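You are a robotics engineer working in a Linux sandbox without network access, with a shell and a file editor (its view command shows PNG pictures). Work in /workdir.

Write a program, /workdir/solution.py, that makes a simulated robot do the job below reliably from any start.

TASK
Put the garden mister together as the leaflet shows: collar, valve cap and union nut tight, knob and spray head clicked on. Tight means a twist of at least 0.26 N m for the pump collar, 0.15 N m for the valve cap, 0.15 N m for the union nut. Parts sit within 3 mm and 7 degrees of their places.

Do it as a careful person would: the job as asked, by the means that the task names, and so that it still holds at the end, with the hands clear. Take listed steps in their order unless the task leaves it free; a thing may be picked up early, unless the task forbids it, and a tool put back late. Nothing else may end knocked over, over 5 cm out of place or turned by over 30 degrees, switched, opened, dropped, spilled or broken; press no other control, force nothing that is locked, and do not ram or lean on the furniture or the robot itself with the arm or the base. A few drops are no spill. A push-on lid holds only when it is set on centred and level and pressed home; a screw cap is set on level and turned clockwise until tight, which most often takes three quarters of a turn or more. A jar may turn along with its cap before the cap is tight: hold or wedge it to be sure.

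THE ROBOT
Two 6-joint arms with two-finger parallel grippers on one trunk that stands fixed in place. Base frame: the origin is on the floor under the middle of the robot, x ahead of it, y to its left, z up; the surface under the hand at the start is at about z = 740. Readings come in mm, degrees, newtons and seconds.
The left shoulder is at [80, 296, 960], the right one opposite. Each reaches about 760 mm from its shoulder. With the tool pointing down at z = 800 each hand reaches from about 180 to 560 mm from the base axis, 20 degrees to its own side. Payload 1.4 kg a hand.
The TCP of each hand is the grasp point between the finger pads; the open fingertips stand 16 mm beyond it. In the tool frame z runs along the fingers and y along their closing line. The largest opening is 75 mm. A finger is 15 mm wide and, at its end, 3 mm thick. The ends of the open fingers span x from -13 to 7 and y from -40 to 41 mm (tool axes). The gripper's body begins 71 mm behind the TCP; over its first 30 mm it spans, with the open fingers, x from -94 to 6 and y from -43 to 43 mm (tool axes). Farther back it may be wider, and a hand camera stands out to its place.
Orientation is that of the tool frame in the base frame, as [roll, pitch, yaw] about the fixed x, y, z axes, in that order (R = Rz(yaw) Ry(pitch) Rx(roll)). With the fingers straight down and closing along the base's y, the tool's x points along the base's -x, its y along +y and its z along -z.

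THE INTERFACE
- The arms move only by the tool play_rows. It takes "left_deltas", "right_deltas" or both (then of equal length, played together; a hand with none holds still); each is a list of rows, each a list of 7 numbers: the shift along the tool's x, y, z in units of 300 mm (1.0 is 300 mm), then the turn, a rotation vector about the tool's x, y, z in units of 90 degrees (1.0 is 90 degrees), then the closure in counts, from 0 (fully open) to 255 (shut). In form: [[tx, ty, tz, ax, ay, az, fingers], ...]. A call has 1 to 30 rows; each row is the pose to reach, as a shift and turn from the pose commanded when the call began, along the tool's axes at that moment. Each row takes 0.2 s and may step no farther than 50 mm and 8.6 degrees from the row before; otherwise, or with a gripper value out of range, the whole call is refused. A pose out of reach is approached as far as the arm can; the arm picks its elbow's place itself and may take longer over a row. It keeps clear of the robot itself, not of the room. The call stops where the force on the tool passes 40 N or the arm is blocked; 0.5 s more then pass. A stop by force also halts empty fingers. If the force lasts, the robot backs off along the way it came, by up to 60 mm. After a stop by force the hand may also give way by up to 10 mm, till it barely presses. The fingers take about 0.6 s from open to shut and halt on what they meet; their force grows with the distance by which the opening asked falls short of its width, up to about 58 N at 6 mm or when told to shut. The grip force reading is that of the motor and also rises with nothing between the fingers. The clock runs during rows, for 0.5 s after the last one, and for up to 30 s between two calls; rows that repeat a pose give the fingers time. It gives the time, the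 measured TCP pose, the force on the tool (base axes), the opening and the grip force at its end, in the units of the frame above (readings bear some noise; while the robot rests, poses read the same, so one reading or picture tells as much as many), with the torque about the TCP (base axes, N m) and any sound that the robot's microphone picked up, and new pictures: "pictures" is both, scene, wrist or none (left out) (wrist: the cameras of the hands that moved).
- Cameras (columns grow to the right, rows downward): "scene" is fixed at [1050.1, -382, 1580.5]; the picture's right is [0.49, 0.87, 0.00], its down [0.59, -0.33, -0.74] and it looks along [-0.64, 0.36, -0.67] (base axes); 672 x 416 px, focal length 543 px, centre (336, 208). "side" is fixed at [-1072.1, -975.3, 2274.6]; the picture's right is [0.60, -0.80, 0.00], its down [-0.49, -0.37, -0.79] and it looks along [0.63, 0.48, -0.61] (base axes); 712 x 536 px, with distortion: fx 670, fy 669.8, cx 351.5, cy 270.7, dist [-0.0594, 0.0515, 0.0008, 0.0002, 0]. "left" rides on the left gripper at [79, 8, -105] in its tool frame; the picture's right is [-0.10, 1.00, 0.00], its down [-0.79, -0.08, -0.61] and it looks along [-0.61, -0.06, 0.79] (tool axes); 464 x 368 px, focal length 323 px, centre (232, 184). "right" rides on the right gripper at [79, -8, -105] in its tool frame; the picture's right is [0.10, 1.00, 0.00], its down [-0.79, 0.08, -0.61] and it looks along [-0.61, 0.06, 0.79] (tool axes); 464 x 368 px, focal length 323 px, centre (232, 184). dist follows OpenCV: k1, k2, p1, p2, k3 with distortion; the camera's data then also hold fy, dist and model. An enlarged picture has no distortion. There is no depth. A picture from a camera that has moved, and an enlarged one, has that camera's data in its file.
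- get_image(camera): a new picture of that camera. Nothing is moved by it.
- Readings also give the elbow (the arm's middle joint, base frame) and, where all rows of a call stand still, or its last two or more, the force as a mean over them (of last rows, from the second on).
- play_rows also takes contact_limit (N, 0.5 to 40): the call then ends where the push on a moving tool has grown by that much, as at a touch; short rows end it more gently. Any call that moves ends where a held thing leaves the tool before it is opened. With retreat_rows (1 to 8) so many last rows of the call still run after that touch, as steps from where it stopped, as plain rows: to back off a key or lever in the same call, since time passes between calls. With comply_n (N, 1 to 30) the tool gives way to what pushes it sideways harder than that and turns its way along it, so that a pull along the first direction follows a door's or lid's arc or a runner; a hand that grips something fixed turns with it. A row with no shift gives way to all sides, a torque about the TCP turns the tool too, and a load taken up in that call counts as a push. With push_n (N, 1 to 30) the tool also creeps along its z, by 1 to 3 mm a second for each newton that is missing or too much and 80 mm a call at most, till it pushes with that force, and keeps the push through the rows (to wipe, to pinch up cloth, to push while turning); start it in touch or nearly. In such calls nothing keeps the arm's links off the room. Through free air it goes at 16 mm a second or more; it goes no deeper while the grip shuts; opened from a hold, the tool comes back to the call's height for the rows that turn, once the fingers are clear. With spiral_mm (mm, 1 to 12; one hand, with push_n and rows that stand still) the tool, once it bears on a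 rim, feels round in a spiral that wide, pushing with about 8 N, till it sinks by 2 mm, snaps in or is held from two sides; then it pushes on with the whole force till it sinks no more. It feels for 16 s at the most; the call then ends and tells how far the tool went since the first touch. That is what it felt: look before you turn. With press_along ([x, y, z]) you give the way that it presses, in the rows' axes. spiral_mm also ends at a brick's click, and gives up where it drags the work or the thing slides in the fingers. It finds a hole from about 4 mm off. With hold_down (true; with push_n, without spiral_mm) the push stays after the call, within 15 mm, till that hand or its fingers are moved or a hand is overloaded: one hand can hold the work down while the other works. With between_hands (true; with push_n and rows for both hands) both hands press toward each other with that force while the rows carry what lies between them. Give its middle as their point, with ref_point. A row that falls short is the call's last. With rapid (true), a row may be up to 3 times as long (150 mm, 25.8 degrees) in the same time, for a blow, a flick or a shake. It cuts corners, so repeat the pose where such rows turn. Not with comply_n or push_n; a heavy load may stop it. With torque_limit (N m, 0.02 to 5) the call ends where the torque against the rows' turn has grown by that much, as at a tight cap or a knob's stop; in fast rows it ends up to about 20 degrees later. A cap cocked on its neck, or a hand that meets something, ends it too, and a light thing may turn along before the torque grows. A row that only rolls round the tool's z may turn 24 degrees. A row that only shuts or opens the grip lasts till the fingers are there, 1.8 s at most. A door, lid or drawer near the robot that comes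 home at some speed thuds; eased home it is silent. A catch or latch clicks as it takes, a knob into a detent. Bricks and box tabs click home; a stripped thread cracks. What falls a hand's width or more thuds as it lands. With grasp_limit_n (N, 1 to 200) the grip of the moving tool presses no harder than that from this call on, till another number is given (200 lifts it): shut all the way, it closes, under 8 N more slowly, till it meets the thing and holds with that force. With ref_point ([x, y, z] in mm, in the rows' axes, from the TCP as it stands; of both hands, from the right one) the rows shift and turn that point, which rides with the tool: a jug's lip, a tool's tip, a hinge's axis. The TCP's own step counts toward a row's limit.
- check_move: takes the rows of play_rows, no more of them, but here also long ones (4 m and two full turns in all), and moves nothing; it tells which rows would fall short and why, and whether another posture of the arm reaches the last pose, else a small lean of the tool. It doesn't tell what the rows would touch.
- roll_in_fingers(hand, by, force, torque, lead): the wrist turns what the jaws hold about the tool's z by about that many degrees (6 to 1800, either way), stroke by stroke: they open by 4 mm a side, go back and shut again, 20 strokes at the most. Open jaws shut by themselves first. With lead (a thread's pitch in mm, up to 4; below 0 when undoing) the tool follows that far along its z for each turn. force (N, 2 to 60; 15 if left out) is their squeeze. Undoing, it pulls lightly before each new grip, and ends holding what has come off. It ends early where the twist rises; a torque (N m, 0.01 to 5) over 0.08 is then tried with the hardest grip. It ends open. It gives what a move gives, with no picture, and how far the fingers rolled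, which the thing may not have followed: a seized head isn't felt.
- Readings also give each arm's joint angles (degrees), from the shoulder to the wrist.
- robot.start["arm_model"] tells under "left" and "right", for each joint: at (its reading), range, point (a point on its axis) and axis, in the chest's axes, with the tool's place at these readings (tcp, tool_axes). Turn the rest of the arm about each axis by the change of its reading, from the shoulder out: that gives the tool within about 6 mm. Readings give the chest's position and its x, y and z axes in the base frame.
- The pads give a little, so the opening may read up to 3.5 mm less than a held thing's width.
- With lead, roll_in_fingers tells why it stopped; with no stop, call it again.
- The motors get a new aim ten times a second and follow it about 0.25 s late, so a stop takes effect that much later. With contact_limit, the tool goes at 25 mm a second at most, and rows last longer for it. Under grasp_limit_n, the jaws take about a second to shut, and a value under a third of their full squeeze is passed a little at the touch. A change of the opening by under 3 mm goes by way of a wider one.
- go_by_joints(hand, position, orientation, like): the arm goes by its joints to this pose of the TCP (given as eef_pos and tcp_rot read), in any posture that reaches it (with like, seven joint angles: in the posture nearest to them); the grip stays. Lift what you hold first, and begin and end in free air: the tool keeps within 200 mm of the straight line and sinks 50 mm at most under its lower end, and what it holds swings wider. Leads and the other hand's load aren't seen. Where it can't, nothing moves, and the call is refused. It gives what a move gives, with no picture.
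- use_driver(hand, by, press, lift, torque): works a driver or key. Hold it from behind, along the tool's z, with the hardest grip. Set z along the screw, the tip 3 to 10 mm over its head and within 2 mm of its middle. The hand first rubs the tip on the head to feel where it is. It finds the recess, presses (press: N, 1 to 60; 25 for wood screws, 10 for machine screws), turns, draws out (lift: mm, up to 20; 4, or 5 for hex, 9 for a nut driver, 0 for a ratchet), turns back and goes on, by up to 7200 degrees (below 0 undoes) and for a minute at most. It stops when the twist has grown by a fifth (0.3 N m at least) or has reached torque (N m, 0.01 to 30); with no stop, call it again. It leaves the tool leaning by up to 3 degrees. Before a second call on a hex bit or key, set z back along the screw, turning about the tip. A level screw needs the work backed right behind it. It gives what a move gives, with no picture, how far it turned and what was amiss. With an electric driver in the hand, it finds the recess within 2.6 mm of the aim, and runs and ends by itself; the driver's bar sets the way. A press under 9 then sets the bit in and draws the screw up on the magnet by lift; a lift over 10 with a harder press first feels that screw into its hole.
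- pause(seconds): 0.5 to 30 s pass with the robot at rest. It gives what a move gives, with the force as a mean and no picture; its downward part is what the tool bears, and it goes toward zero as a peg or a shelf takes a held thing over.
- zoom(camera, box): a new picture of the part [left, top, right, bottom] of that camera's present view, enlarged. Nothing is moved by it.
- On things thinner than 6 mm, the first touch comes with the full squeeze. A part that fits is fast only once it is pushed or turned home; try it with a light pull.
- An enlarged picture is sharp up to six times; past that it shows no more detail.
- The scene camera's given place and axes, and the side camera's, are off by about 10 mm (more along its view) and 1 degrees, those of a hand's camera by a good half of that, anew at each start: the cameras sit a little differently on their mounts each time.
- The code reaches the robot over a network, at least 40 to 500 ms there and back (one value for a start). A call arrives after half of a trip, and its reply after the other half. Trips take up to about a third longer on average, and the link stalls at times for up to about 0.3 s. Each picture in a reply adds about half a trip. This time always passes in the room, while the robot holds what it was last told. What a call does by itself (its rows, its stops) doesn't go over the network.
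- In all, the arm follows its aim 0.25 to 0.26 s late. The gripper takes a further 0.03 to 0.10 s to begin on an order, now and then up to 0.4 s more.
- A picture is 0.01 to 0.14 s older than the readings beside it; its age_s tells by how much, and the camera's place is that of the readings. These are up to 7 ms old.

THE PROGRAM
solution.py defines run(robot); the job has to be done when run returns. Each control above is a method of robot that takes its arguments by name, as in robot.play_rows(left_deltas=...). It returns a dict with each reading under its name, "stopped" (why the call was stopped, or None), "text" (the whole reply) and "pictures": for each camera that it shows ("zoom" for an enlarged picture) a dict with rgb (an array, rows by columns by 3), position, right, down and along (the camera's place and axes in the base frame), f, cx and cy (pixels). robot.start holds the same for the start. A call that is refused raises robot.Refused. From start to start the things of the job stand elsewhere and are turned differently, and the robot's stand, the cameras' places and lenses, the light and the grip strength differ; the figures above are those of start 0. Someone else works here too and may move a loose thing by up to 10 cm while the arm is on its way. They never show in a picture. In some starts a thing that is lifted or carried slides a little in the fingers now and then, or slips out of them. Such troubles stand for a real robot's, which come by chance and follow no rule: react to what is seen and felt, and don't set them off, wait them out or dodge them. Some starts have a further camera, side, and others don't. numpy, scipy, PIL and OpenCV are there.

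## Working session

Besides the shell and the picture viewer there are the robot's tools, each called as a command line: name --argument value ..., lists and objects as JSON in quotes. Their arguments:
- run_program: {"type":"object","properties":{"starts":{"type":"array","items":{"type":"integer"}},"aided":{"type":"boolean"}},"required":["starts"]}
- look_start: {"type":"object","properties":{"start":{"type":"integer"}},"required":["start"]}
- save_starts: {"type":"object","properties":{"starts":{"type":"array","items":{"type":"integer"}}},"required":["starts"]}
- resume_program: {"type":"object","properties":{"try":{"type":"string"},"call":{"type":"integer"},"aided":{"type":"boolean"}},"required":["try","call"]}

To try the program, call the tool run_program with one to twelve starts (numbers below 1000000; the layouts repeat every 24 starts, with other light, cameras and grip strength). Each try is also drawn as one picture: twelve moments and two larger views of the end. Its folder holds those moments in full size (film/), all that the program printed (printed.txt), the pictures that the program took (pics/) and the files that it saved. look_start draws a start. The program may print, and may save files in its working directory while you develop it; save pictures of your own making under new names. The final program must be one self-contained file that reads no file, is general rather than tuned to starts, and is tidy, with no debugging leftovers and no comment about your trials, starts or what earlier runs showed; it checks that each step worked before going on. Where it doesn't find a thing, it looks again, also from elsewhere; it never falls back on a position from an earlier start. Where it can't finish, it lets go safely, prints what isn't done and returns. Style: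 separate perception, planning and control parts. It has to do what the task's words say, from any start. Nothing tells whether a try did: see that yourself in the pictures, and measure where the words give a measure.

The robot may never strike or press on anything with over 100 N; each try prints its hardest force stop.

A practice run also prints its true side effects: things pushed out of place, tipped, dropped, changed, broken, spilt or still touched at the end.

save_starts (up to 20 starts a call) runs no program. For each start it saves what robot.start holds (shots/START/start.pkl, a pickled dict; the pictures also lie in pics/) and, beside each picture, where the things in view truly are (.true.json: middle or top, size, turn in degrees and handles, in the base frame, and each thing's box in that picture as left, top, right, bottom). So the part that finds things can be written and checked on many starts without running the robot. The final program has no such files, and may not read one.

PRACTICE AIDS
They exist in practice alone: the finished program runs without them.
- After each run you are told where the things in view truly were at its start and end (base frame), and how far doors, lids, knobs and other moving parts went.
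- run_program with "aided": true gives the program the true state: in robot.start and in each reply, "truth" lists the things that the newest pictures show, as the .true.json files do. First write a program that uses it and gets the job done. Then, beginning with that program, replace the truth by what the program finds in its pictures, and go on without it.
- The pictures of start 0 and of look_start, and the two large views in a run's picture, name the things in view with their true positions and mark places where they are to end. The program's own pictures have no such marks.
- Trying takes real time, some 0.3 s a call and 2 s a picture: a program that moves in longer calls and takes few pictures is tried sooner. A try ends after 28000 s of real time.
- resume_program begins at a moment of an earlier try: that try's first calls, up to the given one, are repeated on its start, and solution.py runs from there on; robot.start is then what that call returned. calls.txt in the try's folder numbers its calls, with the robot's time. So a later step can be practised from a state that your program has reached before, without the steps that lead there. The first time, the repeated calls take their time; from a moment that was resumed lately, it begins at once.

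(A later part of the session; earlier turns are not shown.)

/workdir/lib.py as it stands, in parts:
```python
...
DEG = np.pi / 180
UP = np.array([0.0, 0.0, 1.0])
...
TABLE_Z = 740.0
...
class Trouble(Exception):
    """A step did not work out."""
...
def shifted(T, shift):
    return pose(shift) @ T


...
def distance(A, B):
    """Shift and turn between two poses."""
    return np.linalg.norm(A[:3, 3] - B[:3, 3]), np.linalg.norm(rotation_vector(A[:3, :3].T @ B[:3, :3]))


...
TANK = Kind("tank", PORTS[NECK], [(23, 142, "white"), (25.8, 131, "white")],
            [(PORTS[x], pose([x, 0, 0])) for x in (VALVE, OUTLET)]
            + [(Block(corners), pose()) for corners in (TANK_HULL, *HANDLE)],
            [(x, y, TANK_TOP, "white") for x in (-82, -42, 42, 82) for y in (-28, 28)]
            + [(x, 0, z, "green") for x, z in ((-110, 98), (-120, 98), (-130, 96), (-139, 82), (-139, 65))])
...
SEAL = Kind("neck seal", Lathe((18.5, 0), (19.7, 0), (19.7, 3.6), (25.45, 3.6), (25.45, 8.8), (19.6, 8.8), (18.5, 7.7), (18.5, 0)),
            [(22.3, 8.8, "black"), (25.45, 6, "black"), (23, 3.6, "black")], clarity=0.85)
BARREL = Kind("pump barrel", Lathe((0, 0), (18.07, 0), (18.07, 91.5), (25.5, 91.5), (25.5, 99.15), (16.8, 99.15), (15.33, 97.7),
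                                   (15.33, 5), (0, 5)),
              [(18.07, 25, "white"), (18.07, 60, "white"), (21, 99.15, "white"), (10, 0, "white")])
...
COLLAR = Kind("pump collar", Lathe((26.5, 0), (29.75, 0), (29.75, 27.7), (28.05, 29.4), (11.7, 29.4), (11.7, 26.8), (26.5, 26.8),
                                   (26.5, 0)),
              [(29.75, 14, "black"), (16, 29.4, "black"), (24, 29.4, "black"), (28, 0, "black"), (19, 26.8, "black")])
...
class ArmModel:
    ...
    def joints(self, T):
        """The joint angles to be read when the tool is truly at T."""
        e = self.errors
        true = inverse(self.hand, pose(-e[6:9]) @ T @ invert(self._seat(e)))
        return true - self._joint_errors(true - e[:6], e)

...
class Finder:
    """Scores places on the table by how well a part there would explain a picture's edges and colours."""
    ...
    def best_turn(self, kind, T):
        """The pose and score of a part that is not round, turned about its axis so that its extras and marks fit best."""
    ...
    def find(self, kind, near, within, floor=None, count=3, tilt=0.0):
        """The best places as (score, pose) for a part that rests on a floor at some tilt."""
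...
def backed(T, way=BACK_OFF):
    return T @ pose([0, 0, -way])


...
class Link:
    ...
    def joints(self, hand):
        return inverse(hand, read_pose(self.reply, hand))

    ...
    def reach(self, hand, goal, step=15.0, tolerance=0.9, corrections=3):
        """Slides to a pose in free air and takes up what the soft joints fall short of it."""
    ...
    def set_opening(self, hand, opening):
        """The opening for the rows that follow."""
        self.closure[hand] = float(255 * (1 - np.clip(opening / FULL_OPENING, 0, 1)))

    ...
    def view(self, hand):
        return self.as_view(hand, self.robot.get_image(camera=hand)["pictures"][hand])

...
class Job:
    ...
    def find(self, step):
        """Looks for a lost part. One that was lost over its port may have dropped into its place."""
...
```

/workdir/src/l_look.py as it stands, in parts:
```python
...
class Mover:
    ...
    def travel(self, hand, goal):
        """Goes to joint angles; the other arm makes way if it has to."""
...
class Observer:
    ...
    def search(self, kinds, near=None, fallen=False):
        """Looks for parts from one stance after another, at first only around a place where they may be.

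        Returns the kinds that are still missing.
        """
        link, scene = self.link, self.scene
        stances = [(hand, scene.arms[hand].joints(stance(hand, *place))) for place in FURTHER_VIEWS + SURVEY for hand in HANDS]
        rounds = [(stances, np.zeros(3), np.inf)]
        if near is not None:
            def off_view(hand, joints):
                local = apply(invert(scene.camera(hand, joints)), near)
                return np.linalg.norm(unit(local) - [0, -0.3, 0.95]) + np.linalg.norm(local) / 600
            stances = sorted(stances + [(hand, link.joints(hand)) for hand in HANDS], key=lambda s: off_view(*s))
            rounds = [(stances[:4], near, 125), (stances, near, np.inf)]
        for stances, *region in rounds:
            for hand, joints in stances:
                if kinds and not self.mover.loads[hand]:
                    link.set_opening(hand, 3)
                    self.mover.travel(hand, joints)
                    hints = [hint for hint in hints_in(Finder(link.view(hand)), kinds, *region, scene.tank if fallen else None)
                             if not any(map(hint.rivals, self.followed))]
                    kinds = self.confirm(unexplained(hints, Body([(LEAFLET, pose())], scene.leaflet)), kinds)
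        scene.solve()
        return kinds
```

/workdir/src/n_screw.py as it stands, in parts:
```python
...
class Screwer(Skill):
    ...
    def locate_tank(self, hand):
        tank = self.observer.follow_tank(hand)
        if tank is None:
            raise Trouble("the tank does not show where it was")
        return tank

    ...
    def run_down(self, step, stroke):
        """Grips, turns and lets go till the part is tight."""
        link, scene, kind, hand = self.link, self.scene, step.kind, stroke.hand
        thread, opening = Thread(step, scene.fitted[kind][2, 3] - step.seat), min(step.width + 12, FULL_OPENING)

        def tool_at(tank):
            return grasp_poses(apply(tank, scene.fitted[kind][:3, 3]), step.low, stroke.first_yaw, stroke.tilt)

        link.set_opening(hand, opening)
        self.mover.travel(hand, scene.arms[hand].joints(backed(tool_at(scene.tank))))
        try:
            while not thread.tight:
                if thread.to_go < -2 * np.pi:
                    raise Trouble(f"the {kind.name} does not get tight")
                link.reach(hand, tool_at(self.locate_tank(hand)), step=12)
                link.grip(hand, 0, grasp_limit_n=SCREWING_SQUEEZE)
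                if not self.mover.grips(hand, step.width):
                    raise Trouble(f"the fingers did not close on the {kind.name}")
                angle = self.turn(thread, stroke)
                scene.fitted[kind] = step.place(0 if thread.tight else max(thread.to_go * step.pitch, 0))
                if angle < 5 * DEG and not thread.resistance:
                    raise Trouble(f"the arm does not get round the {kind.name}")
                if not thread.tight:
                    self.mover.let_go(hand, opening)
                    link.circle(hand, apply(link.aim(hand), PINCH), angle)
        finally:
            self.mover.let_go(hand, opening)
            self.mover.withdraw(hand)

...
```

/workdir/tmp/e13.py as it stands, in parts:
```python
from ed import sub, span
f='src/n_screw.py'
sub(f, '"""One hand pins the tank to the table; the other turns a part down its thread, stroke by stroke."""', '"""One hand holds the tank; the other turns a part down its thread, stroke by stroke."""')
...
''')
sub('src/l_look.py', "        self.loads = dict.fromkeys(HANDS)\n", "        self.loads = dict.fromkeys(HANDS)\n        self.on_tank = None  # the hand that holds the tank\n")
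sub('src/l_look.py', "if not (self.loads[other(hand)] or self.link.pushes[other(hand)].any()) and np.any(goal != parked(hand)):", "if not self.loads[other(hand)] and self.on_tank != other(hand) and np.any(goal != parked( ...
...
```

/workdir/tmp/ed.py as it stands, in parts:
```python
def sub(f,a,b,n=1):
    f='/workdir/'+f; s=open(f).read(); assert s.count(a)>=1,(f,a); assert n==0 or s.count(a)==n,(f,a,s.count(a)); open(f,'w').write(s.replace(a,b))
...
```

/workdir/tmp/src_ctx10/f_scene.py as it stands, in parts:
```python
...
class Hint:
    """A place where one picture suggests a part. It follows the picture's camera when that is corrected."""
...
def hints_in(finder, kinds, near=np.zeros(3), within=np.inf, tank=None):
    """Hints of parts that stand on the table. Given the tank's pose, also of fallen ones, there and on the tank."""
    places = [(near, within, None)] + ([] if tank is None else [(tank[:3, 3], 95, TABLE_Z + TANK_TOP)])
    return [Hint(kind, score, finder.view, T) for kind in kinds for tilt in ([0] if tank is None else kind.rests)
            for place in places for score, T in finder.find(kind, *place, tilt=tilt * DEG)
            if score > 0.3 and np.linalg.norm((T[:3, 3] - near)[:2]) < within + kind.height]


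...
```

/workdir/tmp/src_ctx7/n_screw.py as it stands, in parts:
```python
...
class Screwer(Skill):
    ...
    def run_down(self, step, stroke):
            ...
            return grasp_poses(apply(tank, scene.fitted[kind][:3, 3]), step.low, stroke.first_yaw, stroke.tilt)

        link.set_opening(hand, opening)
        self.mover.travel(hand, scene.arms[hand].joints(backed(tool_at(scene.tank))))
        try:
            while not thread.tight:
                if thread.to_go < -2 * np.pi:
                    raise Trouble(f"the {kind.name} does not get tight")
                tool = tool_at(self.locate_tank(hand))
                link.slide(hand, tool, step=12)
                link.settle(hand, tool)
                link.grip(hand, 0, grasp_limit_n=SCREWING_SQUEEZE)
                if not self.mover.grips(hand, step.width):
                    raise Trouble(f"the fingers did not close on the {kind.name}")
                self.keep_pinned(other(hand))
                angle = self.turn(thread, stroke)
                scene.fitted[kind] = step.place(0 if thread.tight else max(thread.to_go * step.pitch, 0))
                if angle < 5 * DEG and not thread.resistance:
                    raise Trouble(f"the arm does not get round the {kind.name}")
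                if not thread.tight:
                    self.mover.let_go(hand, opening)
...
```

```bash
cd /workdir; grep -E "TROUBLE.*(not where it was|did not close|did not come)" runs/03[1-8]_start*/log.txt | cut -c1-150 | head -30; cat src/e_detect.py
```

```text
runs/031_start3/log.txt:[120] TROUBLE the valve cap is not where it was ([293.0, -258.0, 751.0], [740.0, 761.0], 167.0, 0)
runs/031_start3/log.txt:[124] TROUBLE the valve cap is not where it was ([293.0, -258.0, 751.0], [740.0, 761.0], 167.0, 0)
runs/031_start7/log.txt:[82] TROUBLE the fingers did not close on the valve spring ([453.0, -474.0, 750.0], [740.0, 760.0], 93.0, 0)
runs/032_start0/log.txt:[550] TROUBLE the spray head is not where it was ([469.0, 24.0, 755.0], [740.0, 770.0], 37.0, 0)
runs/032_start10/log.txt:[343] TROUBLE the dip tube is not where it was ([345.0, 598.0, 7.0], [-8.0, 22.0], -168.0, 87)
runs/032_start6/log.txt:[257] TROUBLE the union nut is not where it was ([349.0, -68.0, 13.0], [0.0, 25.0], -139.0, 0)
runs/033_start1/log.txt:[80] TROUBLE the valve spring is not where it was ([403.0, -218.0, 754.0], [744.0, 764.0], 116.0, 0)
runs/033_start10/log.txt:[104] TROUBLE the valve spring is not where it was ([432.0, -141.0, 750.0], [740.0, 760.0], -28.0, 0)
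runs/033_start10/log.txt:[1001] TROUBLE the fingers did not close on the pump knob ([799.0, 338.0, 756.0], [731.0, 781.0], 66.0, 62)
runs/033_start10/log.txt:[1004] TROUBLE the pump knob is not where it was ([799.0, 338.0, 756.0], [731.0, 781.0], 66.0, 62)
runs/033_start6/log.txt:[912] TROUBLE the fingers did not close on the pump collar ([566.0, 33.0, 895.0], [879.0, 910.0], 1.0, 0)
runs/035_start1/log.txt:[750] TROUBLE the fingers did not close on the spray head ([729.0, -311.0, 749.0], [735.0, 764.0], -43.0, 90)
runs/035_start1/log.txt:[753] TROUBLE the spray head is not where it was ([729.0, -311.0, 749.0], [735.0, 764.0], -43.0, 90)
runs/035_start1/log.txt:[777] TROUBLE the fingers did not close on the spray head ([762.0, -316.0, 749.0], [735.0, 764.0], -31.0, 90)
runs/035_start1/log.txt:[780] TROUBLE the spray head is not where it was ([762.0, -316.0, 749.0], [735.0, 764.0], -31.0, 90)
runs/035_start1/log.txt:[847] TROUBLE the spray head is not where it was ([747.0, -319.0, 749.0], [735.0, 764.0], -14.0, 90)
runs/035_start1/log.txt:[891] TROUBLE the spray head is not where it was ([731.0, -320.0, 749.0], [735.0, 764.0], -9.0, 90)
runs/035_start10/log.txt:[164] TROUBLE the valve spring is not where it was ([374.0, -139.0, 750.0], [740.0, 760.0], -28.0, 0)
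runs/035_start3/log.txt:[153] TROUBLE the valve cap is not where it was ([293.0, -258.0, 751.0], [740.0, 761.0], 167.0, 0)
runs/035_start3/log.txt:[534] TROUBLE the pump barrel is not where it was ([506.0, 66.0, 925.0], [870.0, 981.0], 117.0, 11)
runs/035_start3/log.txt:[562] TROUBLE the pump barrel is not where it was ([506.0, 66.0, 925.0], [870.0, 981.0], 117.0, 11)
runs/035_start3/log.txt:[655] TROUBLE the pump barrel is not where it was ([506.0, 66.0, 925.0], [870.0, 981.0], 117.0, 11)
runs/035_start3/log.txt:[748] TROUBLE the pump barrel is not where it was ([506.0, 66.0, 925.0], [870.0, 981.0], 117.0, 11)
runs/035_start3/log.txt:[756] TROUBLE the pump barrel is not where it was ([506.0, 66.0, 925.0], [870.0, 981.0], 117.0, 11)
runs/035_start3/log.txt:[798] TROUBLE the pump barrel is not where it was ([506.0, 66.0, 925.0], [870.0, 981.0], 117.0, 11)
runs/035_start5/log.txt:[125] TROUBLE the valve spring is not where it was ([297.0, -300.0, 750.0], [740.0, 760.0], -66.0, 0)
runs/035_start5/log.txt:[1651] TROUBLE the pump knob is not where it was ([461.0, 188.0, 759.0], [744.0, 774.0], -16.0, 0)
runs/035_start5/log.txt:[1663] TROUBLE the pump knob is not where it was ([461.0, 188.0, 759.0], [744.0, 774.0], -16.0, 0)
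runs/035_start5/log.txt:[1677] TROUBLE the pump knob is not where it was ([461.0, 188.0, 759.0], [744.0, 774.0], -16.0, 0)
runs/035_start5/log.txt:[1688] TROUBLE the pump knob is not where it was ([461.0, 188.0, 759.0], [744.0, 774.0], -16.0, 0)
# ======================================================================================
# Perception: finding loose parts
# ======================================================================================

WORK_AREA = np.array([[230, -720], [900, 720]])
COLOURS = ("red", "orange", "brass", "green", "white", "black", "steel")


def foot_level(kind):
    """The tank stands on the table, a loose part either there or in a tray."""
    return TABLE_Z if kind is TANK else (TABLE_Z + TRAY_Z) / 2


def ramp(value, zero, one):
    return np.clip((value - zero) / (one - zero), 0, 1)


def colour_maps(view):
    """For each colour, how well each pixel fits it."""
    red, green, blue = np.log(view.image + 8).transpose(2, 0, 1)
    warm, cool = red - green, blue - green
    light = np.maximum(np.maximum(red, green), blue)
    around = cv2.medianBlur(np.uint8(light * 45), 61) / np.float32(45)
    neutral = ramp(abs(warm - 0.05), 0.4, 0.2) * ramp(abs(cool + 0.03), 0.4, 0.22)
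    glitter = np.sqrt(cv2.GaussianBlur((light - cv2.GaussianBlur(light, (0, 0), 2)) ** 2, (0, 0), 2))
    return np.stack([
        ramp(warm, 0.35, 0.7) * ramp(cool, -0.7, -0.4),
        ramp(cool, -0.45, -0.8) * ramp(warm, -0.05, 0.1),
        ramp(cool - 0.3 * warm, -0.15, -0.55) * ramp(warm, -0.3, -0.1),
        ramp(warm + 1.5 * cool, -0.25, -0.6) * ramp(warm, -0.15, -0.35),
        neutral * ramp(light - around, -0.7, -0.2),
        ramp(light - around, -0.05, -0.45) * ramp(abs(warm), 0.55, 0.3) * ramp(abs(cool), 0.55, 0.3),
        ramp(glitter, 0.04, 0.14) * ramp(warm, 0.5, 0.25) * ramp(cool, -0.5, -0.25)])


@lru_cache(maxsize=None)
def template(kind, elevation_deg):
    """Points on the edges, on the faces and around a part's round shape, as seen from +x at that elevation."""
    elevation = elevation_deg * DEG
    eye = kind.centre + 350 * np.array([np.cos(elevation), 0, np.sin(elevation)])
    body = Body([(kind.shape, pose())], pose())
    points, tangents = body.outline(eye, 2)
    keep = np.linspace(0, len(points) - 1, 70).astype(int)
    angles = (np.arange(8) + 0.5) * np.pi / 4
    spots = np.concatenate([r * heading(angles) + z * UP for r, z, _ in kind.colours])
    colours = np.repeat([COLOURS.index(c) for _, _, c in kind.colours], len(angles))
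    seen = ~body.blocks(eye, spots)
    aside = unit(np.cross(tangents, eye - points))
    around = np.concatenate([points + side * 6 * aside for side in (-1, 1)])
    for shift in (0, 4, -4):
        around = around[~body.blocks(eye, 2 * (around + shift * unit(around - kind.centre)) - eye)]
    around = around[np.linspace(0, len(around) - 1, 24).astype(int)]
    return points[keep], tangents[keep], spots[seen], colours[seen], around


def possible_turns(T):
    """The ways in which a part that is not round can be turned about its axis. A lying one rests on its nozzle."""
    poses = T @ pose(rot=about(2, np.arange(0, 360, 3) * DEG))
    return poses if abs(T[2, 2]) > 0.95 else np.array(
        [min(poses[side * poses[:, 2, 1] > 0], key=lambda U: abs(U[2, 0] + 0.15)) for side in (-1, 1)])


class Finder:
    """Scores places on the table by how well a part there would explain a picture's edges and colours."""

    def __init__(self, view):
        self.view, self.colours, self.edges = view, colour_maps(view), view.widened_edge_maps(3)
        self.clutter = self.edges.mean(0, keepdims=True)
        coarse = np.stack(np.meshgrid(*(np.arange(3.0, n, 4) for n in view.size)), -1)
        clear = view.shows(view.eye + 260 * view.rays(coarse.reshape(-1, 2))).reshape(coarse.shape[:2])
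        self.clear = cv2.resize(np.uint8(clear), tuple(view.size), interpolation=cv2.INTER_NEAREST)

    def mean(self, maps, layers, pixels):
        """Mean of the maps over each row of pixels; what cannot be seen counts for a little less."""
        x, y = np.moveaxis(np.clip(pixels + 0.5, 0, self.view.size - 1).astype(int), -1, 0)
        clear = self.clear[y, x]
        return (maps[layers, y, x] * clear).sum(-1) / np.maximum(clear.sum(-1), 0.8 * clear.shape[-1])

    def facing(self, kind, middles, axis):
        """Poses of a part with its middle at some points, its axis along a direction and its x towards the camera."""
        aside = unit(np.cross(axis, self.view.eye - middles))
        return pose(middles - kind.centre[2] * axis, np.stack(np.broadcast_arrays(np.cross(aside, axis), aside, axis), -1))

    def score(self, kind, middles, axis):
        view, scores, poses = self.view, np.zeros(len(middles)), self.facing(kind, middles, axis)
        elevations = np.rint(np.arcsin(unit(view.eye - middles) @ axis) / DEG / 8).astype(int) * 8
        for elevation in np.unique(elevations):
            points, tangents, spots, colours, around = template(kind, elevation)
            group = np.flatnonzero(elevations == elevation)
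            colour = self.mean(self.colours, colours, view.project(apply(poses[group], spots)))
            group, colour = group[colour > 0.3], colour[colour > 0.3]
            pixels, ahead = (view.project(apply(poses[group], p)) for p in (points, points + tangents))
            edges = self.mean(self.edges, direction_bins(ahead - pixels), pixels)
            pixels = view.project(apply(poses[group], around))
            if kind.colours[0][2] != "white":
                colour -= 0.6 * self.mean(self.colours, colours[0], pixels)
            scores[group] = np.sqrt(np.maximum(colour, 0)) * (edges - 0.5 * self.mean(self.clutter, 0, pixels))
        return scores

    def best_turn(self, kind, T):
        """The pose and score of a part that is not round, turned about its axis so that its extras and marks fit best."""
        view = self.view
        poses = possible_turns(T)
        spots = np.array([m[:3] for m in kind.marks], float)
        colours = np.array([COLOURS.index(m[3]) for m in kind.marks])
        scores = sum(self.mean(self.colours, c, view.project(apply(poses, spots[colours == c])))
                     for c in np.unique(colours)) / 4
        for i in np.flatnonzero(scores > 0.5 * scores.max()):
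            points, tangents = Body(kind.extras, poses[i]).outline(view.eye, 5)
            pixels = view.project(points)
            scores[i] += self.mean(self.edges, direction_bins(view.project(points + tangents) - pixels), pixels)
        return poses[scores.argmax()], scores.max()

    def find(self, kind, near, within, floor=None, count=3, tilt=0.0):
        """The best places as (score, pose) for a part that rests on a floor at some tilt."""
        view, lies = self.view, 0 < tilt < np.pi
        rays = view.rays(np.stack(np.meshgrid(*(np.arange(1.0, n, 2 + lies) for n in view.size)), -1).reshape(-1, 2))
        height = (floor or foot_level(kind)) + kind.clearing(tilt, kind.centre[2])
        depth = (height - view.eye[2]) / np.minimum(rays[:, 2], -1e-3)
        middles = view.eye + depth[:, None] * rays
        keep = (depth > 60) & (depth < 650) & ((middles[:, :2] > WORK_AREA[0]) & (middles[:, :2] < WORK_AREA[1])).all(1)
        keep &= np.linalg.norm(middles[:, :2] - near[:2], axis=1) < within
        yaws = np.arange(0, 2 * np.pi, 5 / max(kind.centre[2], kind.radius)) if lies else np.zeros(1)
        middles, axes, found = middles[keep], np.sin(tilt) * heading(yaws) + np.cos(tilt) * UP, []
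        scores = np.array([self.score(kind, middles, axis) for axis in axes])
        while len(found) < count and (score := scores.max(initial=0)) > 0.2:
            axis, middle = (options[i] for options, i in zip((axes, middles), np.argwhere(scores == score)[0]))
            T = self.facing(kind, middle, axis)
            T, turn_score = self.best_turn(kind, T) if kind.marks else (T, score)
            found.append((np.sqrt(score * turn_score), T))
            scores[:, np.linalg.norm(middles - middle, axis=1) < 2 * kind.radius] = 0
        return sorted(found, key=lambda f: -f[0])


TRAY_SIZE, TRAY_RIM_Z = np.array([330.0, 260.0]), 753.0
TRAY_RIM = [(Block(box(np.array([-length, length]) / 2, (width / 2 - 6, width / 2), (0, TRAY_RIM_Z - TABLE_Z))),
             pose(rot=about(2, i * np.pi / 2))) for i, (length, width) in enumerate([TRAY_SIZE, TRAY_SIZE[::-1]] * 2)]
LEAFLET_WIDTH = 420.0
LEAFLET = Block([(x, side * LEAFLET_WIDTH / 2, z) for side in (-1, 1) for x, z in ((0, 0), (185, 236), (185, 0))])


def find_furniture(finders, tank):
    """Poses of the two trays and of the leaflet's lower edge, from where the table's blue is covered."""
    cell = 3.0
    x, y = np.meshgrid(np.arange(100, 1000, cell), np.arange(-780, 780, cell), indexing="ij")
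    ground = np.stack([x, y, np.full_like(x, 747)], -1)
    blueness = {hand: np.full(x.shape, np.nan) for hand in HANDS}
    for finder in finders:
        view = finder.view
        pixels = view.project(ground).astype(np.float32)
        seen = (cv2.remap(finder.clear, pixels, None, cv2.INTER_NEAREST) > 0) & (unit(view.eye - ground)[..., 2] > 0.45)
        colour = np.log(cv2.remap(view.image, pixels, None, cv2.INTER_LINEAR) + 8)
        blueness[view.hand][seen] = np.fmax(blueness[view.hand], colour[..., 2] - colour[..., 0])[seen]
    covered = np.fmin(*(2 * ramp(b - np.nanpercentile(b[(x > 330) & (abs(y) < 560)], 70), -0.15, -0.4) - 1
                        for b in blueness.values()))
    covered = np.nan_to_num(covered).astype(np.float32)

    def best_place(half_size, allowed, open_back=False):
        found = []
        offsets = np.stack(np.meshgrid(*[np.arange(-85, 86) * cell] * 2, indexing="ij"), -1)
        for yaw in np.arange(-16, 17) * DEG:
            local = offsets @ about(2, yaw)[:2, :2]
            outside = (abs(local) - half_size).max(-1)
            kernel = -np.sign(outside) * (abs(outside) < 18) * (local[..., 0] < (0 if open_back else np.inf))
            scores = np.where(allowed, cv2.filter2D(covered, -1, np.float32(kernel), borderType=cv2.BORDER_CONSTANT), -1e9)
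            found.append((scores.max(), pose([x.flat[scores.argmax()], y.flat[scores.argmax()], TABLE_Z], about(2, yaw))))
        return max(found, key=lambda f: f[0])[1]

    trays = [best_place(TRAY_SIZE / 2, (side * (y - tank[1]) > 150) & (x < 700)) for side in (1, -1)]
    leaflet = best_place([50, LEAFLET_WIDTH / 2], (x > tank[0] + 130) & (abs(y - tank[1]) < 200), open_back=True)
    return trays, leaflet @ pose([-50, 0, 0])
```

```bash
cd /workdir; sed -n 141,340p src/f_scene.py
```

```text
            arm.errors = e
        for mark, state in zip(marks, states):
            mark.state = state
        for view in views:
            view.move_to(self.camera(view.hand, view.joints))


def picture_prior(view, kind, T, doubt):
    """The covariance of a pose that was read off this picture, with the camera's pose in doubt by that angle."""
    centre = apply(T, kind.centre)
    ray = centre - view.eye
    prior = spread(0.004 * np.linalg.norm(ray), doubt, spin=4 * DEG if kind.marks else 1e-3)
    prior[:3, :3] += (0.01 + 0.6 * doubt) ** 2 * np.outer(ray, ray)
    lever = carry(centre, T[:3, 3])
    return lever @ prior @ lever.T


def resting_prior(kind, T, shift):
    """The covariance of a pose on a floor. A fallen part may have rolled, or lean on something."""
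    if stands(T):
        return spread(shift, 0.5 * DEG, 0.5 + shift / 2, 1.2 * shift * DEG if kind.marks else 1e-3)
    lever = carry(apply(T, kind.centre), T[:3, 3])
    return lever @ spread(shift, min(shift, 3) * DEG, 1 + shift / 2, 1.2 * shift * DEG) @ lever.T


class Hint:
    """A place where one picture suggests a part. It follows the picture's camera when that is corrected."""

    def __init__(self, kind, score, view, T):
        self.kind, self.score, self.view, self.first_pose, self.local = kind, score, view, T, invert(view.camera) @ T
        self.floor = T[2, 3] - kind.clearing(tilt_of(T), 0)

    @property
    def middle(self):
        ray = self.view.camera[:3, :3] @ apply(self.local, self.kind.centre)
        return self.view.eye + ray * (apply(self.first_pose, self.kind.centre) - self.view.eye)[2] / ray[2]

    @property
    def pose(self):
        T = levelled(self.view.camera @ self.local, self.first_pose, self.kind.centre)
        return shifted(T, self.middle - apply(T, self.kind.centre))

    def rivals(self, hint):
        """Whether another hint reads the same spot, seen from the same place, as the same kind of part."""
        rays = unit(np.array([self.middle, hint.middle]) - self.view.eye)
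        return (hint.kind is self.kind and np.linalg.norm(hint.view.eye - self.view.eye) < 10
                and np.linalg.norm(rays[0] - rays[1]) < self.kind.radius / 250)


def hints_in(finder, kinds, near=np.zeros(3), within=np.inf, tank=None):
    """Hints of parts that stand on the table. Given the tank's pose, also of fallen ones, there and on the tank."""
    places = [(near, within, None)] + ([] if tank is None else [(tank[:3, 3], 95, TABLE_Z + TANK_TOP)])
    return [Hint(kind, score, finder.view, T) for kind in kinds for tilt in ([0] if tank is None else kind.rests)
            for place in places for score, T in finder.find(kind, *place, tilt=tilt * DEG)
            if score > 0.3 and np.linalg.norm((T[:3, 3] - near)[:2]) < within + kind.height]


def unexplained(hints, body, cloud=np.zeros((0, 3))):
    """The hints that neither lie behind a body nor within the footprint of its points."""
    return [hint for hint in hints if not body.blocks(hint.view.eye, hint.middle[None])[0]
            and (np.linalg.norm((cloud[cloud[:, 2] > hint.floor + 3] - hint.middle)[:, :2], axis=1) > 7).all()]


def likeliest(hints, radius):
    """The hint that most speaks for. The spring glints like many things, so it comes last."""
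    middles = np.array([hint.middle for hint in hints])
    kinds, views = (np.array([id(getattr(hint, key)) for hint in hints]) for key in ("kind", "view"))
    ranges = np.linalg.norm(middles - [hint.view.eye for hint in hints], axis=1)
    weights = np.array([max(hint.score - (0.5 if hint.kind is TANK else 0.3), 0.01) ** 2 * (0.05 if hint.kind is SPRING else 1)
                        for hint in hints]) * ramp(ranges, 850, 200).clip(0.02)
    agree = (np.linalg.norm(middles - middles[:, None], axis=-1) < radius) & (kinds == kinds[:, None])
    return hints[(sum((agree * weights)[:, views == view].max(1) for view in np.unique(views)) + weights).argmax()]


def left_open(hints, kind, T):
    """The hints that still count once a part is known to be at T. What seems to lie on the tank may be a part beyond it."""
    hints = [hint for hint in hints if hint.kind is not kind and (kind is TANK or hint.floor < TRAY_RIM_Z or not kind.body(T).blocks(
        hint.view.eye, (3 * hint.middle - 2 * hint.view.eye)[None])[0])]
    return unexplained(hints, kind.body(T), apply(T, kind.cloud))


def note_everywhere(scene, kind, finders, radius, doubt):
    """Notes a placed part in all pictures that show it."""
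    for finder in finders:
        for score, T in finder.find(kind, scene.loose[kind].state, radius, count=1):
            if score > (0.6 if kind is TANK else 0.35 + 0.003 * radius):
                seen = sight(finder.view, kind.body(T), picture_prior(finder.view, kind, T, doubt))
                if seen and seen.quality > 0.4:
                    scene.note(kind, seen)


def calibrate(scene, finders, hints):
    """Fits the arms' errors to the likeliest places of the parts, and finds the furniture."""
    for radius, doubt in ((45, 3 * DEG), (18, 1 * DEG)):
        scene.loose, scene.measurements, rest = {}, [], hints
        while rest:
            best = likeliest(rest, radius)
            scene.place(best.kind, best.pose)
            note_everywhere(scene, best.kind, finders, radius, doubt)
            rest = left_open(rest, best.kind, best.pose)
        if TANK not in scene.loose or len(scene.measurements) < 8:
            raise Trouble("too few parts show in the pictures")
        scene.solve(10, [finder.view for finder in finders])
        scene.trays, scene.leaflet = find_furniture(finders, scene.loose[TANK].state)
        hints = unexplained(hints, Body([(LEAFLET, pose())], scene.leaflet))
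    scene.socket_tray = scene.trays[1]


GRIP_DOUBT = np.r_[2, 0.4, 2, np.array([0.7, 3, 0.7]) * DEG]  # of a part in the fingers, as a twist in the tool's axes
SLIDE_DOUBT = np.r_[5, 1.5, 5, np.array([5, 12, 9]) * DEG]


class Alignment:
    """How a held part truly lies to a spot on the mister.

    The unknowns are three twists: of the holding arm and of the watching arm about the spot, and of the part in the
    fingers about its foot. Each camera ties the held part to the mister across its line of sight.
    """

    def __init__(self, hand, spot, kind, grip, slid):
        self.hand, self.spot, self.kind, self.first_grip = hand, spot, kind, grip
        to_part = np.kron(np.eye(2), grip[:3, :3].T) @ carry(PINCH, grip[:3, 3])
        in_fingers = to_part @ np.diag(np.square(GRIP_DOUBT)) @ to_part.T
        in_fingers[5, 5] += (3 * DEG if kind.marks else 0) ** 2
        self.doubts = [spread(3.5, 0.4 * DEG, 2, 1.2 * DEG)] * 2 + [in_fingers]
        self.state, self.covariance = np.zeros(18), np.zeros((18, 18))
        self.loosen(1, 1, 2 if slid else 1)

    def loosen(self, *shares):
        """Goes on from what is known now, with these shares of the first doubt added to the three twists."""
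        self.covariance = self.covariance + block_diag(*(share ** 2 * doubt for share, doubt in zip(shares, self.doubts)))
        self.prior, self.evidence = invert(self.covariance) @ np.column_stack([np.eye(18), self.state]), {}

    def effect(self, hand, tool=None):
        """How the unknowns move the mister in a hand's picture; given the holding tool's pose, the held part."""
        effect = np.kron([[-1.0, 0, 0] if hand == self.hand else [0, -1.0, 0]], np.eye(6))
        if tool is not None:
            T = tool @ self.grip
            effect[:, :6] += np.eye(6)
            effect[:, 12:] = carry(T[:3, 3], self.spot) @ np.kron(np.eye(2), T[:3, :3])
        return effect

    def doubt(self, tool):
        """How unsure the part's place over the spot is, in the worst direction."""
        effect = (self.effect(self.hand, tool) - self.effect(self.hand))[:2]
        return np.sqrt(np.linalg.eigvalsh(effect @ self.covariance @ effect.T).max())

    def motion(self, twist):
        return moved(pose(self.spot), twist) @ pose(-self.spot)

    @property
    def grip(self):
        return self.first_grip @ moved(pose(), self.state[12:])

    def part(self, tool):
        """Where the held part is when the arm's model has the tool at that pose."""
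        return self.motion(self.state[:6]) @ tool @ self.grip

    def tool_for(self, T):
        """The opposite: the tool pose that brings the held part to T."""
        return invert(self.motion(self.state[:6])) @ T @ invert(self.grip)

    def seen_by(self, hand):
        """What carries a true pose to where that hand's camera sees it."""
        return invert(self.motion(self.state[:6] if hand == self.hand else self.state[6:12]))

    def take_in(self, label, views, mister, tool):
        """Sights the mister and then the held part in some views, which replace earlier ones with the same label.

        Returns how well each view shows the two: 0 where one is hidden, and -1 where it fails to show.
        """
        found = np.zeros((len(views), 2))
        for of_part, (i, view) in product((0, 1), enumerate(views)):
            view.screens[HANDS.index(self.hand)].pose = self.seen_by(view.hand) @ self.motion(self.state[:6]) @ tool
            bodies = [Body(body.pieces, self.seen_by(view.hand) @ body.pose) for body in (mister, self.kind.body(self.part(tool)))]
            effect, body = self.effect(view.hand, tool if of_part else None), bodies.pop(of_part).about(self.spot)
            exposed, prior = exposure(view, body, bodies), 1.5 * effect @ self.covariance @ effect.T + spread(0.8, 0.3 * DEG)
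            seen = exposed > 0.15 and sight(view, body, prior, bodies)
            found[i, of_part] = seen.quality if seen and seen.quality > 0.38 else -1 if exposed > 0.5 else 0
            self.evidence.pop((label, view.hand, of_part), None)
            if found[i, of_part] > 0:
                twist, covariance = seen.measurement(self.spot, 0.01)
                twist = twist + effect @ self.state + twist_between(body.pose, seen.pose)
                covariance = covariance + spread(0.12 + 70 / view.f, 0.4 * DEG)
                self.evidence[label, view.hand, of_part] = effect.T @ invert(covariance) @ np.column_stack([effect, twist])
            total = sum(self.evidence.values(), self.prior)
            self.covariance = invert(total[:, :18])
            self.state = self.covariance @ total[:, 18]
        return found
```

```bash
cd /workdir; cat src/d_vision.py
```

```text
# ======================================================================================
# Perception: fitting a model to the edges of a picture
# ======================================================================================
# A small motion of a body is a twist: three shifts, then three turns about its origin.

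PICTURE_SIZE = np.array([464, 368])
EDGE_CONTRAST = 0.05


def spread(shift, turn, rise=None, spin=None):
    """A covariance of twists; `rise` and `spin` are along and about the vertical."""
    return np.diag(np.square([shift, shift, shift if rise is None else rise, turn, turn, turn if spin is None else spin]))


def moved(T, twist):
    return pose(T[:3, 3] + twist[:3], rotation(twist[3:]) @ T[:3, :3])


def twist_between(A, B):
    return np.concatenate([B[..., :3, 3] - A[..., :3, 3],
                           rotation_vector(B[..., :3, :3] @ np.swapaxes(A[..., :3, :3], -1, -2))], -1)


def carry(source, goal):
    """The matrix that turns a twist about one point into the same motion as a twist about another."""
    out = np.eye(6)
    out[:3, 3:] = np.cross(np.eye(3), goal - source).T
    return out


def saturate(contrast, level=EDGE_CONTRAST):
    return contrast ** 2 / (contrast ** 2 + level ** 2)


def camera_pose(picture):
    axes = np.column_stack([picture[k] for k in ("right", "down", "along")])
    return pose(picture["position"], Rotation.from_matrix(axes).as_matrix())


class View:
    """A hand camera's picture, with the camera's best known pose and the bodies that may hide things in it."""

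    def __init__(self, picture, hand, joints, camera, screens=()):
        self.hand, self.joints, self.camera, self.screens = hand, joints, camera, list(screens)
        self.f, self.centre = picture["f"], np.array([picture["cx"], picture["cy"]]) - 0.5
        self.picture = picture
        self.image = cv2.GaussianBlur(np.asarray(picture["rgb"], np.float32), (0, 0), 0.7)
        self.size = np.array(self.image.shape[1::-1])

    @property
    def eye(self):
        return self.camera[:3, 3]

    def move_to(self, camera):
        """Corrects the camera's pose; the hands in the picture go along."""
        change = camera @ invert(self.camera)
        self.camera, self.screens = camera, [Body(body.pieces, change @ body.pose) for body in self.screens]

    def local(self, points):
        return (points - self.eye) @ self.camera[:3, :3]

    def project(self, points):
        local = self.local(points)
        return self.centre + self.f * local[..., :2] / np.maximum(local[..., 2:], 1.0)

    def rays(self, pixels):
        flat = (pixels - self.centre) / self.f
        return np.concatenate([flat, np.ones_like(flat[..., :1])], -1) @ self.camera[:3, :3].T

    def frames(self, pixels, margin=3):
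        return ((pixels > margin) & (pixels < self.size - 1 - margin)).all(-1)

    def shows(self, points, screens=()):
        seen = self.frames(self.project(points))
        for body in [*self.screens, *screens]:
            if seen.any():
                seen[seen] = ~body.blocks(self.eye, points[seen])
        return seen

    def pixel_motion(self, points, origin):
        """How the pixels of points move with a twist about the origin: (n, 2, 6)."""
        local, axes = self.local(points), self.camera[:3, :3].T
        shift = self.f / local[:, 2, None, None] * (axes[:2] - (local[:, :2] / local[:, 2:])[:, :, None] * axes[2])
        return np.concatenate([shift, np.cross((points - origin)[:, None], shift)], -1)

    def edges_across(self, pixels, normals, reach, count=4):
        """The offsets and strengths of the strongest edges along each normal."""
        steps = np.arange(-int(reach) - 2, int(reach) + 3.0)
        lines = pixels[:, None] + steps[:, None] * normals[:, None]
        along = normals[:, None, ::-1] * [1, -1]
        values = np.mean([cv2.remap(self.image, (lines + k * along).astype(np.float32), None, cv2.INTER_LINEAR,
                                    borderMode=cv2.BORDER_REPLICATE) for k in (-1.5, 0, 1.5)], 0)
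        change = (values[:, 2:] - values[:, :-2]) / 2
        slope = np.linalg.norm(change, axis=-1)
        before, here, after = slope[:, :-2], slope[:, 1:-1], slope[:, 2:]
        peak = (here > before) & (here >= after)
        offsets = steps[2:-2] + peak * 0.5 * (before - after) / np.minimum(before - 2 * here + after, -1e-6)
        strengths = peak * saturate(np.linalg.norm(change / (values[:, 1:-1] + 25), axis=-1)[:, 1:-1])
        best = np.argsort(-strengths, 1)[:, :count]
        return np.take_along_axis(offsets, best, 1), np.take_along_axis(strengths, best, 1)

    @cached_property
    def edge_maps(self):
        """For eight directions of the normal: how much of an edge there is at each pixel."""
        gx, gy = (cv2.Sobel(self.image, cv2.CV_32F, *order) / 8 / (self.image + 25) for order in ((1, 0), (0, 1)))
        xx, xy, yy = (gx * gx).sum(-1), (gx * gy).sum(-1), (gy * gy).sum(-1)
        maps = []
        for angle in np.arange(8) * np.pi / 8:
            c, s = float(np.cos(angle)), float(np.sin(angle))
            across = c * c * xx + 2 * c * s * xy + s * s * yy
            maps.append(across / (across + 4 * (xx + yy - across) + EDGE_CONTRAST ** 2))
        return maps

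    def widened_edge_maps(self, width):
        kernel = np.ones((int(width) | 1,) * 2, np.uint8)
        return np.stack([cv2.GaussianBlur(cv2.dilate(m, kernel), (0, 0), 0.35 * width) for m in self.edge_maps])


def direction_bins(tangents):
    return np.round(np.arctan2(tangents[..., 0], -tangents[..., 1]) / (np.pi / 8)).astype(int) % 8


@dataclass
class Sighting:
    """A body's fitted pose, and what the picture alone says about twists from there."""

    view: View
    pose: np.ndarray
    information: np.ndarray
    pull: np.ndarray
    quality: float
    share: float
    points: np.ndarray
    matches: np.ndarray

    def measurement(self, origin, size_doubt):
        """The twist that the picture alone suggests, and its covariance if the body's size is unsure by some share."""
        covariance, ray = invert(self.information + invert(spread(100, 1))), origin - self.view.eye
        return covariance @ self.pull, covariance + block_diag(np.outer(ray, ray) * size_doubt ** 2, 0, 0, 0)

    @property
    def weak_side(self):
        """How well the outline is matched in the three worst of eight directions from its middle."""
        pixels = self.view.project(self.points)
        pixels -= (pixels.min(0) + pixels.max(0)) / 2
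        spans, axes = np.linalg.eigh(np.cov(pixels.T))
        sectors = np.round(bearing(pixels @ axes / np.sqrt(spans + 1)) / (np.pi / 4)) % 8
        return np.mean(sorted(self.matches[sectors == sector].mean() for sector in np.unique(sectors))[:3])


def visible_outline(view, body, screens, spacing):
    depth = max(view.local(body.pose[:3, 3])[2], 80)
    points, tangents = body.outline(view.eye, spacing * depth / view.f)
    seen = view.shows(points, screens)
    motion = view.pixel_motion(points[seen], body.pose[:3, 3])
    tangents = unit(np.einsum("nij,nj->ni", motion[..., :3], tangents[seen]) + 1e-9)
    return points[seen], tangents, motion, seen.mean()


def exposure(view, body, screens):
    """Of a body's outline within the picture, the share that is not hidden."""
    points = body.outline(view.eye, 4 * max(view.local(body.pose[:3, 3])[2], 80) / view.f)[0]
    return view.shows(points, screens).sum() / max(view.frames(view.project(points)).sum(), 60)


def coarse_twists(view, body, prior, screens, count=3):
    """The best few twists on a grid over the ways in which the prior lets the outline move most."""
    points, tangents, motion, _ = visible_outline(view, body, screens, 6)
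    if len(points) < 12:
        return [], 0
    keep = np.linspace(0, len(points) - 1, min(len(points), 120)).astype(int)
    points, tangents, motion = points[keep], tangents[keep], motion[keep]
    root = np.linalg.cholesky(prior)
    across = np.einsum("ni,nij->nj", tangents[:, ::-1] * [1, -1], motion) @ root
    _, sizes, modes = np.linalg.svd(across / np.sqrt(len(points)), full_matrices=False)
    step = 1.5
    while np.prod(2 * np.floor(3 * sizes / step) + 1) > 12000:
        step *= 1.2
    axes = [np.arange(-np.floor(3 * s / step), np.floor(3 * s / step) + 1) * step / max(s, 1e-6) for s in sizes]
    grid = np.stack(np.meshgrid(*axes), -1).reshape(-1, 6)
    grid = grid[(grid ** 2).sum(1) < 13]
    twists = grid @ modes @ root.T
    origin = body.pose[:3, 3]
    places = view.project(apply(pose(origin + twists[:, :3], rotation(twists[:, 3:])), points - origin))
    places = np.clip(places + 0.5, 0, view.size - 1).astype(int)
    scores = view.widened_edge_maps(1.6 * step)[direction_bins(tangents), places[..., 1], places[..., 0]].mean(1)
    scores -= 0.005 * (grid ** 2).sum(1)
    found = []
    while len(found) < count and scores.max() > 0:
        best = scores.argmax()
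        found.append(twists[best])
        scores[np.linalg.norm((grid - grid[best]) * sizes, axis=1) < 2.1 * step] = 0
    return found, step


def refine(view, body, prior, screens, twist, blur):
    """Draws the outline onto the edges near it, with ever less tolerance."""
    stiffness, finest = invert(prior), max(0.8, body.ragged * 0.18 * view.f / np.linalg.norm(body.pose[:3, 3] - view.eye))
    for tolerance in np.geomspace(max(blur, 1.5, finest), finest, 5):
        T = moved(body.pose, twist)
        points, tangents, motion, share = visible_outline(view, Body(body.pieces, T), screens, 4)
        if len(points) < 15:
            return None
        normals = tangents[:, ::-1] * [1, -1]
        offsets, strengths = view.edges_across(view.project(points), normals, 3 * tolerance + 1)
        J, change = np.einsum("ni,nij->nj", normals, motion), np.zeros(6)
        for _ in range(3):
            match = strengths * np.exp(-0.5 * ((offsets - (J @ change)[:, None]) / tolerance) ** 2)
            weights = match / (match.sum(1, keepdims=True) + 0.3) / tolerance ** 2 / max(3, len(J) / 40)
            information, pull = (J.T * weights.sum(1)) @ J, J.T @ (weights * offsets).sum(1)
            change = np.linalg.solve(information + stiffness, pull - stiffness @ twist)
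        twist = twist + change
    quality = match.max(1).mean() - 0.004 * twist @ stiffness @ twist
    return Sighting(view, moved(body.pose, twist), information, pull - information @ change, quality, share, points, match.max(1))


def sight(view, body, prior, screens=()):
    """Finds a body near its expected pose; `prior` is the covariance of its twist from there.

    A ragged outline tells little of how far away the body is, or how it leans.
    """
    twists, step = coarse_twists(view, body, prior, screens)
    found = [refine(view, body, prior, screens, twist, 1.3 * step) for twist in twists]
    seen = max(filter(None, found), key=lambda s: s.quality, default=None)
    if seen and body.ragged:
        twist, covariance = seen.measurement(seen.pose[:3, 3], 0.06)
        seen.information = invert(covariance + spread(0.3, 3 * DEG, 1.0))
        seen.pull = seen.information @ twist
    return seen


def convincing(seen, kind):
    """Whether a sighting is good. Of the mister, each port in view has to fit, though its black parts show faintly."""
    if not seen or kind is not TANK:
        return bool(seen) and seen.quality > 0.45 * kind.clarity and seen.share > 0.2
    along = apply(invert(seen.pose), seen.points)[:, 0]
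    ports = [matches.mean() for port in PORTS if len(matches := seen.matches[abs(along - port) < 33]) > 20]
    return seen.quality > 0.36 and len(ports) > 1 and min(ports) > 0.27


@lru_cache(maxsize=200)
def hand_blocks(hand, opening):
    return [(Block(piece, 0.8), pose()) for piece in hand_pieces(hand, opening)[:-2]]


def hand_body(hand, opening, T):
    return Body(hand_blocks(hand, round(2 * opening) / 2), T)


def fuse(T, prior, sightings):
    """The pose and its covariance, from an expected pose and sightings of it."""
    covariance = invert(invert(prior) + sum(s.information for s in sightings))
    return moved(T, covariance @ sum(s.information @ twist_between(T, s.pose) + s.pull for s in sightings)), covariance


def fit_mount(views, opening):
    """The camera's pose on the hand, from views of the open fingers whose camera is given in the tool frame."""
    lever = carry(views[0].eye, np.zeros(3))
    prior = lever @ spread(6, 0.5 * DEG) @ lever.T
    edges = [(Wire(finger_points(edge, side, opening)), pose()) for edge in FINGER_EDGES for side in (-1, 1)]
    best = []
    for guess in filter(None, [sight(view, Body(edges, pose()), prior) for view in views]):
        found = [refine(view, Body(edges, guess.pose), spread(1, 0.3 * DEG), (), np.zeros(6), 2) for view in views]
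        best = max(best, [s for s in found if s and s.quality > 0.5], key=lambda ss: sum(s.quality for s in ss))
    if len(best) < 2:
        raise Trouble("the fingers do not show in the hand's camera")
    return invert(fuse(pose(), prior, best)[0]) @ views[0].camera
```

```bash
cd /workdir/tmp; cat > e14.py <<'EOF'
from ed import sub, span
sub('src/f_scene.py', '''def unexplained(hints, body''', '''def mister_hints(finder, scene, near, within):
    """Hints of the tank by a part that covers its neck."""
    hints = []
    for kind in [kind for kind in (COLLAR, BARREL, SEAL) if kind in scene.fitted][:1]:
        height = scene.fitted[kind][2, 3]
        for score, T in finder.find(kind, near, within, TABLE_Z + height):
            T, turn_score = finder.best_turn(TANK, shifted(T, -height * UP))
            hints.append(Hint(TANK, np.sqrt(score * turn_score), finder.view, T))
    return hints


def unexplained(hints, body''')
sub('src/l_look.py', '''                    hints = [hint for hint in hints_in(Finder(link.view(hand)), kinds, *region, scene.tank if fallen else None)
                             if not any(map(hint.rivals, self.followed))]
''', '''                    finder = Finder(link.view(hand))
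                    hints = hints_in(finder, kinds, *region, scene.tank if fallen else None)
                    hints += mister_hints(finder, scene, *region) if TANK in kinds else []
                    hints = [hint for hint in hints if not any(map(hint.rivals, self.followed))]
''')
sub('src/n_screw.py', '''        link.set_opening(hand, opening)
        self.mover.travel(hand, scene.arms[hand].joints(backed(tool_at(scene.tank))))
''', '''        tank = scene.tank
        link.set_opening(hand, opening)
        self.mover.travel(hand, scene.arms[hand].joints(backed(tool_at(tank))))
''')
sub('src/n_screw.py', '''                link.reach(hand, tool_at(self.locate_tank(hand)), step=12)
''', '''                tool = tool_at(self.locate_tank(hand))
                if distance(tank, scene.tank)[1] > 25 * DEG:
                    raise Trouble(f"the tank turns along with the {kind.name}")
                link.reach(hand, tool, step=12)
''')
EOF
python3 e14.py; cd ..; ./build.sh; cd tmp; cat t45.py | head -30
```

```text
from ck import *
import lib
new=SPRING.shape; old=Lathe((4.65, 0), (5.95, 0), (5.95, 19.3), (4.65, 19.3), (4.65, 0))
def images(d):
    fs=sorted([f for f in glob.glob(d+'/pics/*_left.png')+glob.glob(d+'/pics/*_right.png')],key=lambda f:int(os.path.basename(f).split('_')[0]))
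    for f in fs:
        if os.path.basename(f).startswith('000'): continue
        j=json.load(open(f[:-3]+'json')); j['rgb']=np.array(Image.open(f).convert('RGB')); yield f,j,('left' if '_left' in f else 'right')
def mkview(L,p,h,op=3):
    J=inverse(h,camera_pose(p)@invert(L.given_mount[h])); T=L.arms[h].tool(J); return View(p,h,J,T@L.arms[h].mount,[hand_body(h,op,T)])
if __name__=='__main__':
  for d in sorted(glob.glob('/workdir/runs/03[56]_*')):
    job=load(d+'/ck_survey.pkl'); T=job.scene.loose[SPRING].pose; F=[Finder(mkview(job.link,p,h)) for _,(f,p,h) in zip(range(14),images(d))]
    out=[]
    for sh in (old,new):
        SPRING.shape=sh; template.cache_clear(); H=[x for f in F for x in hints_in(f,[SPRING])]
        near=[np.linalg.norm((x.middle-T[:3,3])[:2])<18 for x in H]
        out.append((np.round(sorted([x.score for x,n in zip(H,near) if n])[::-1][:3],2).tolist(),np.round(sorted([x.score for x,n in zip(H,near) if not n])[::-1][:3],2).tolist()))
    print(d[14:],*out,flush=True)
```

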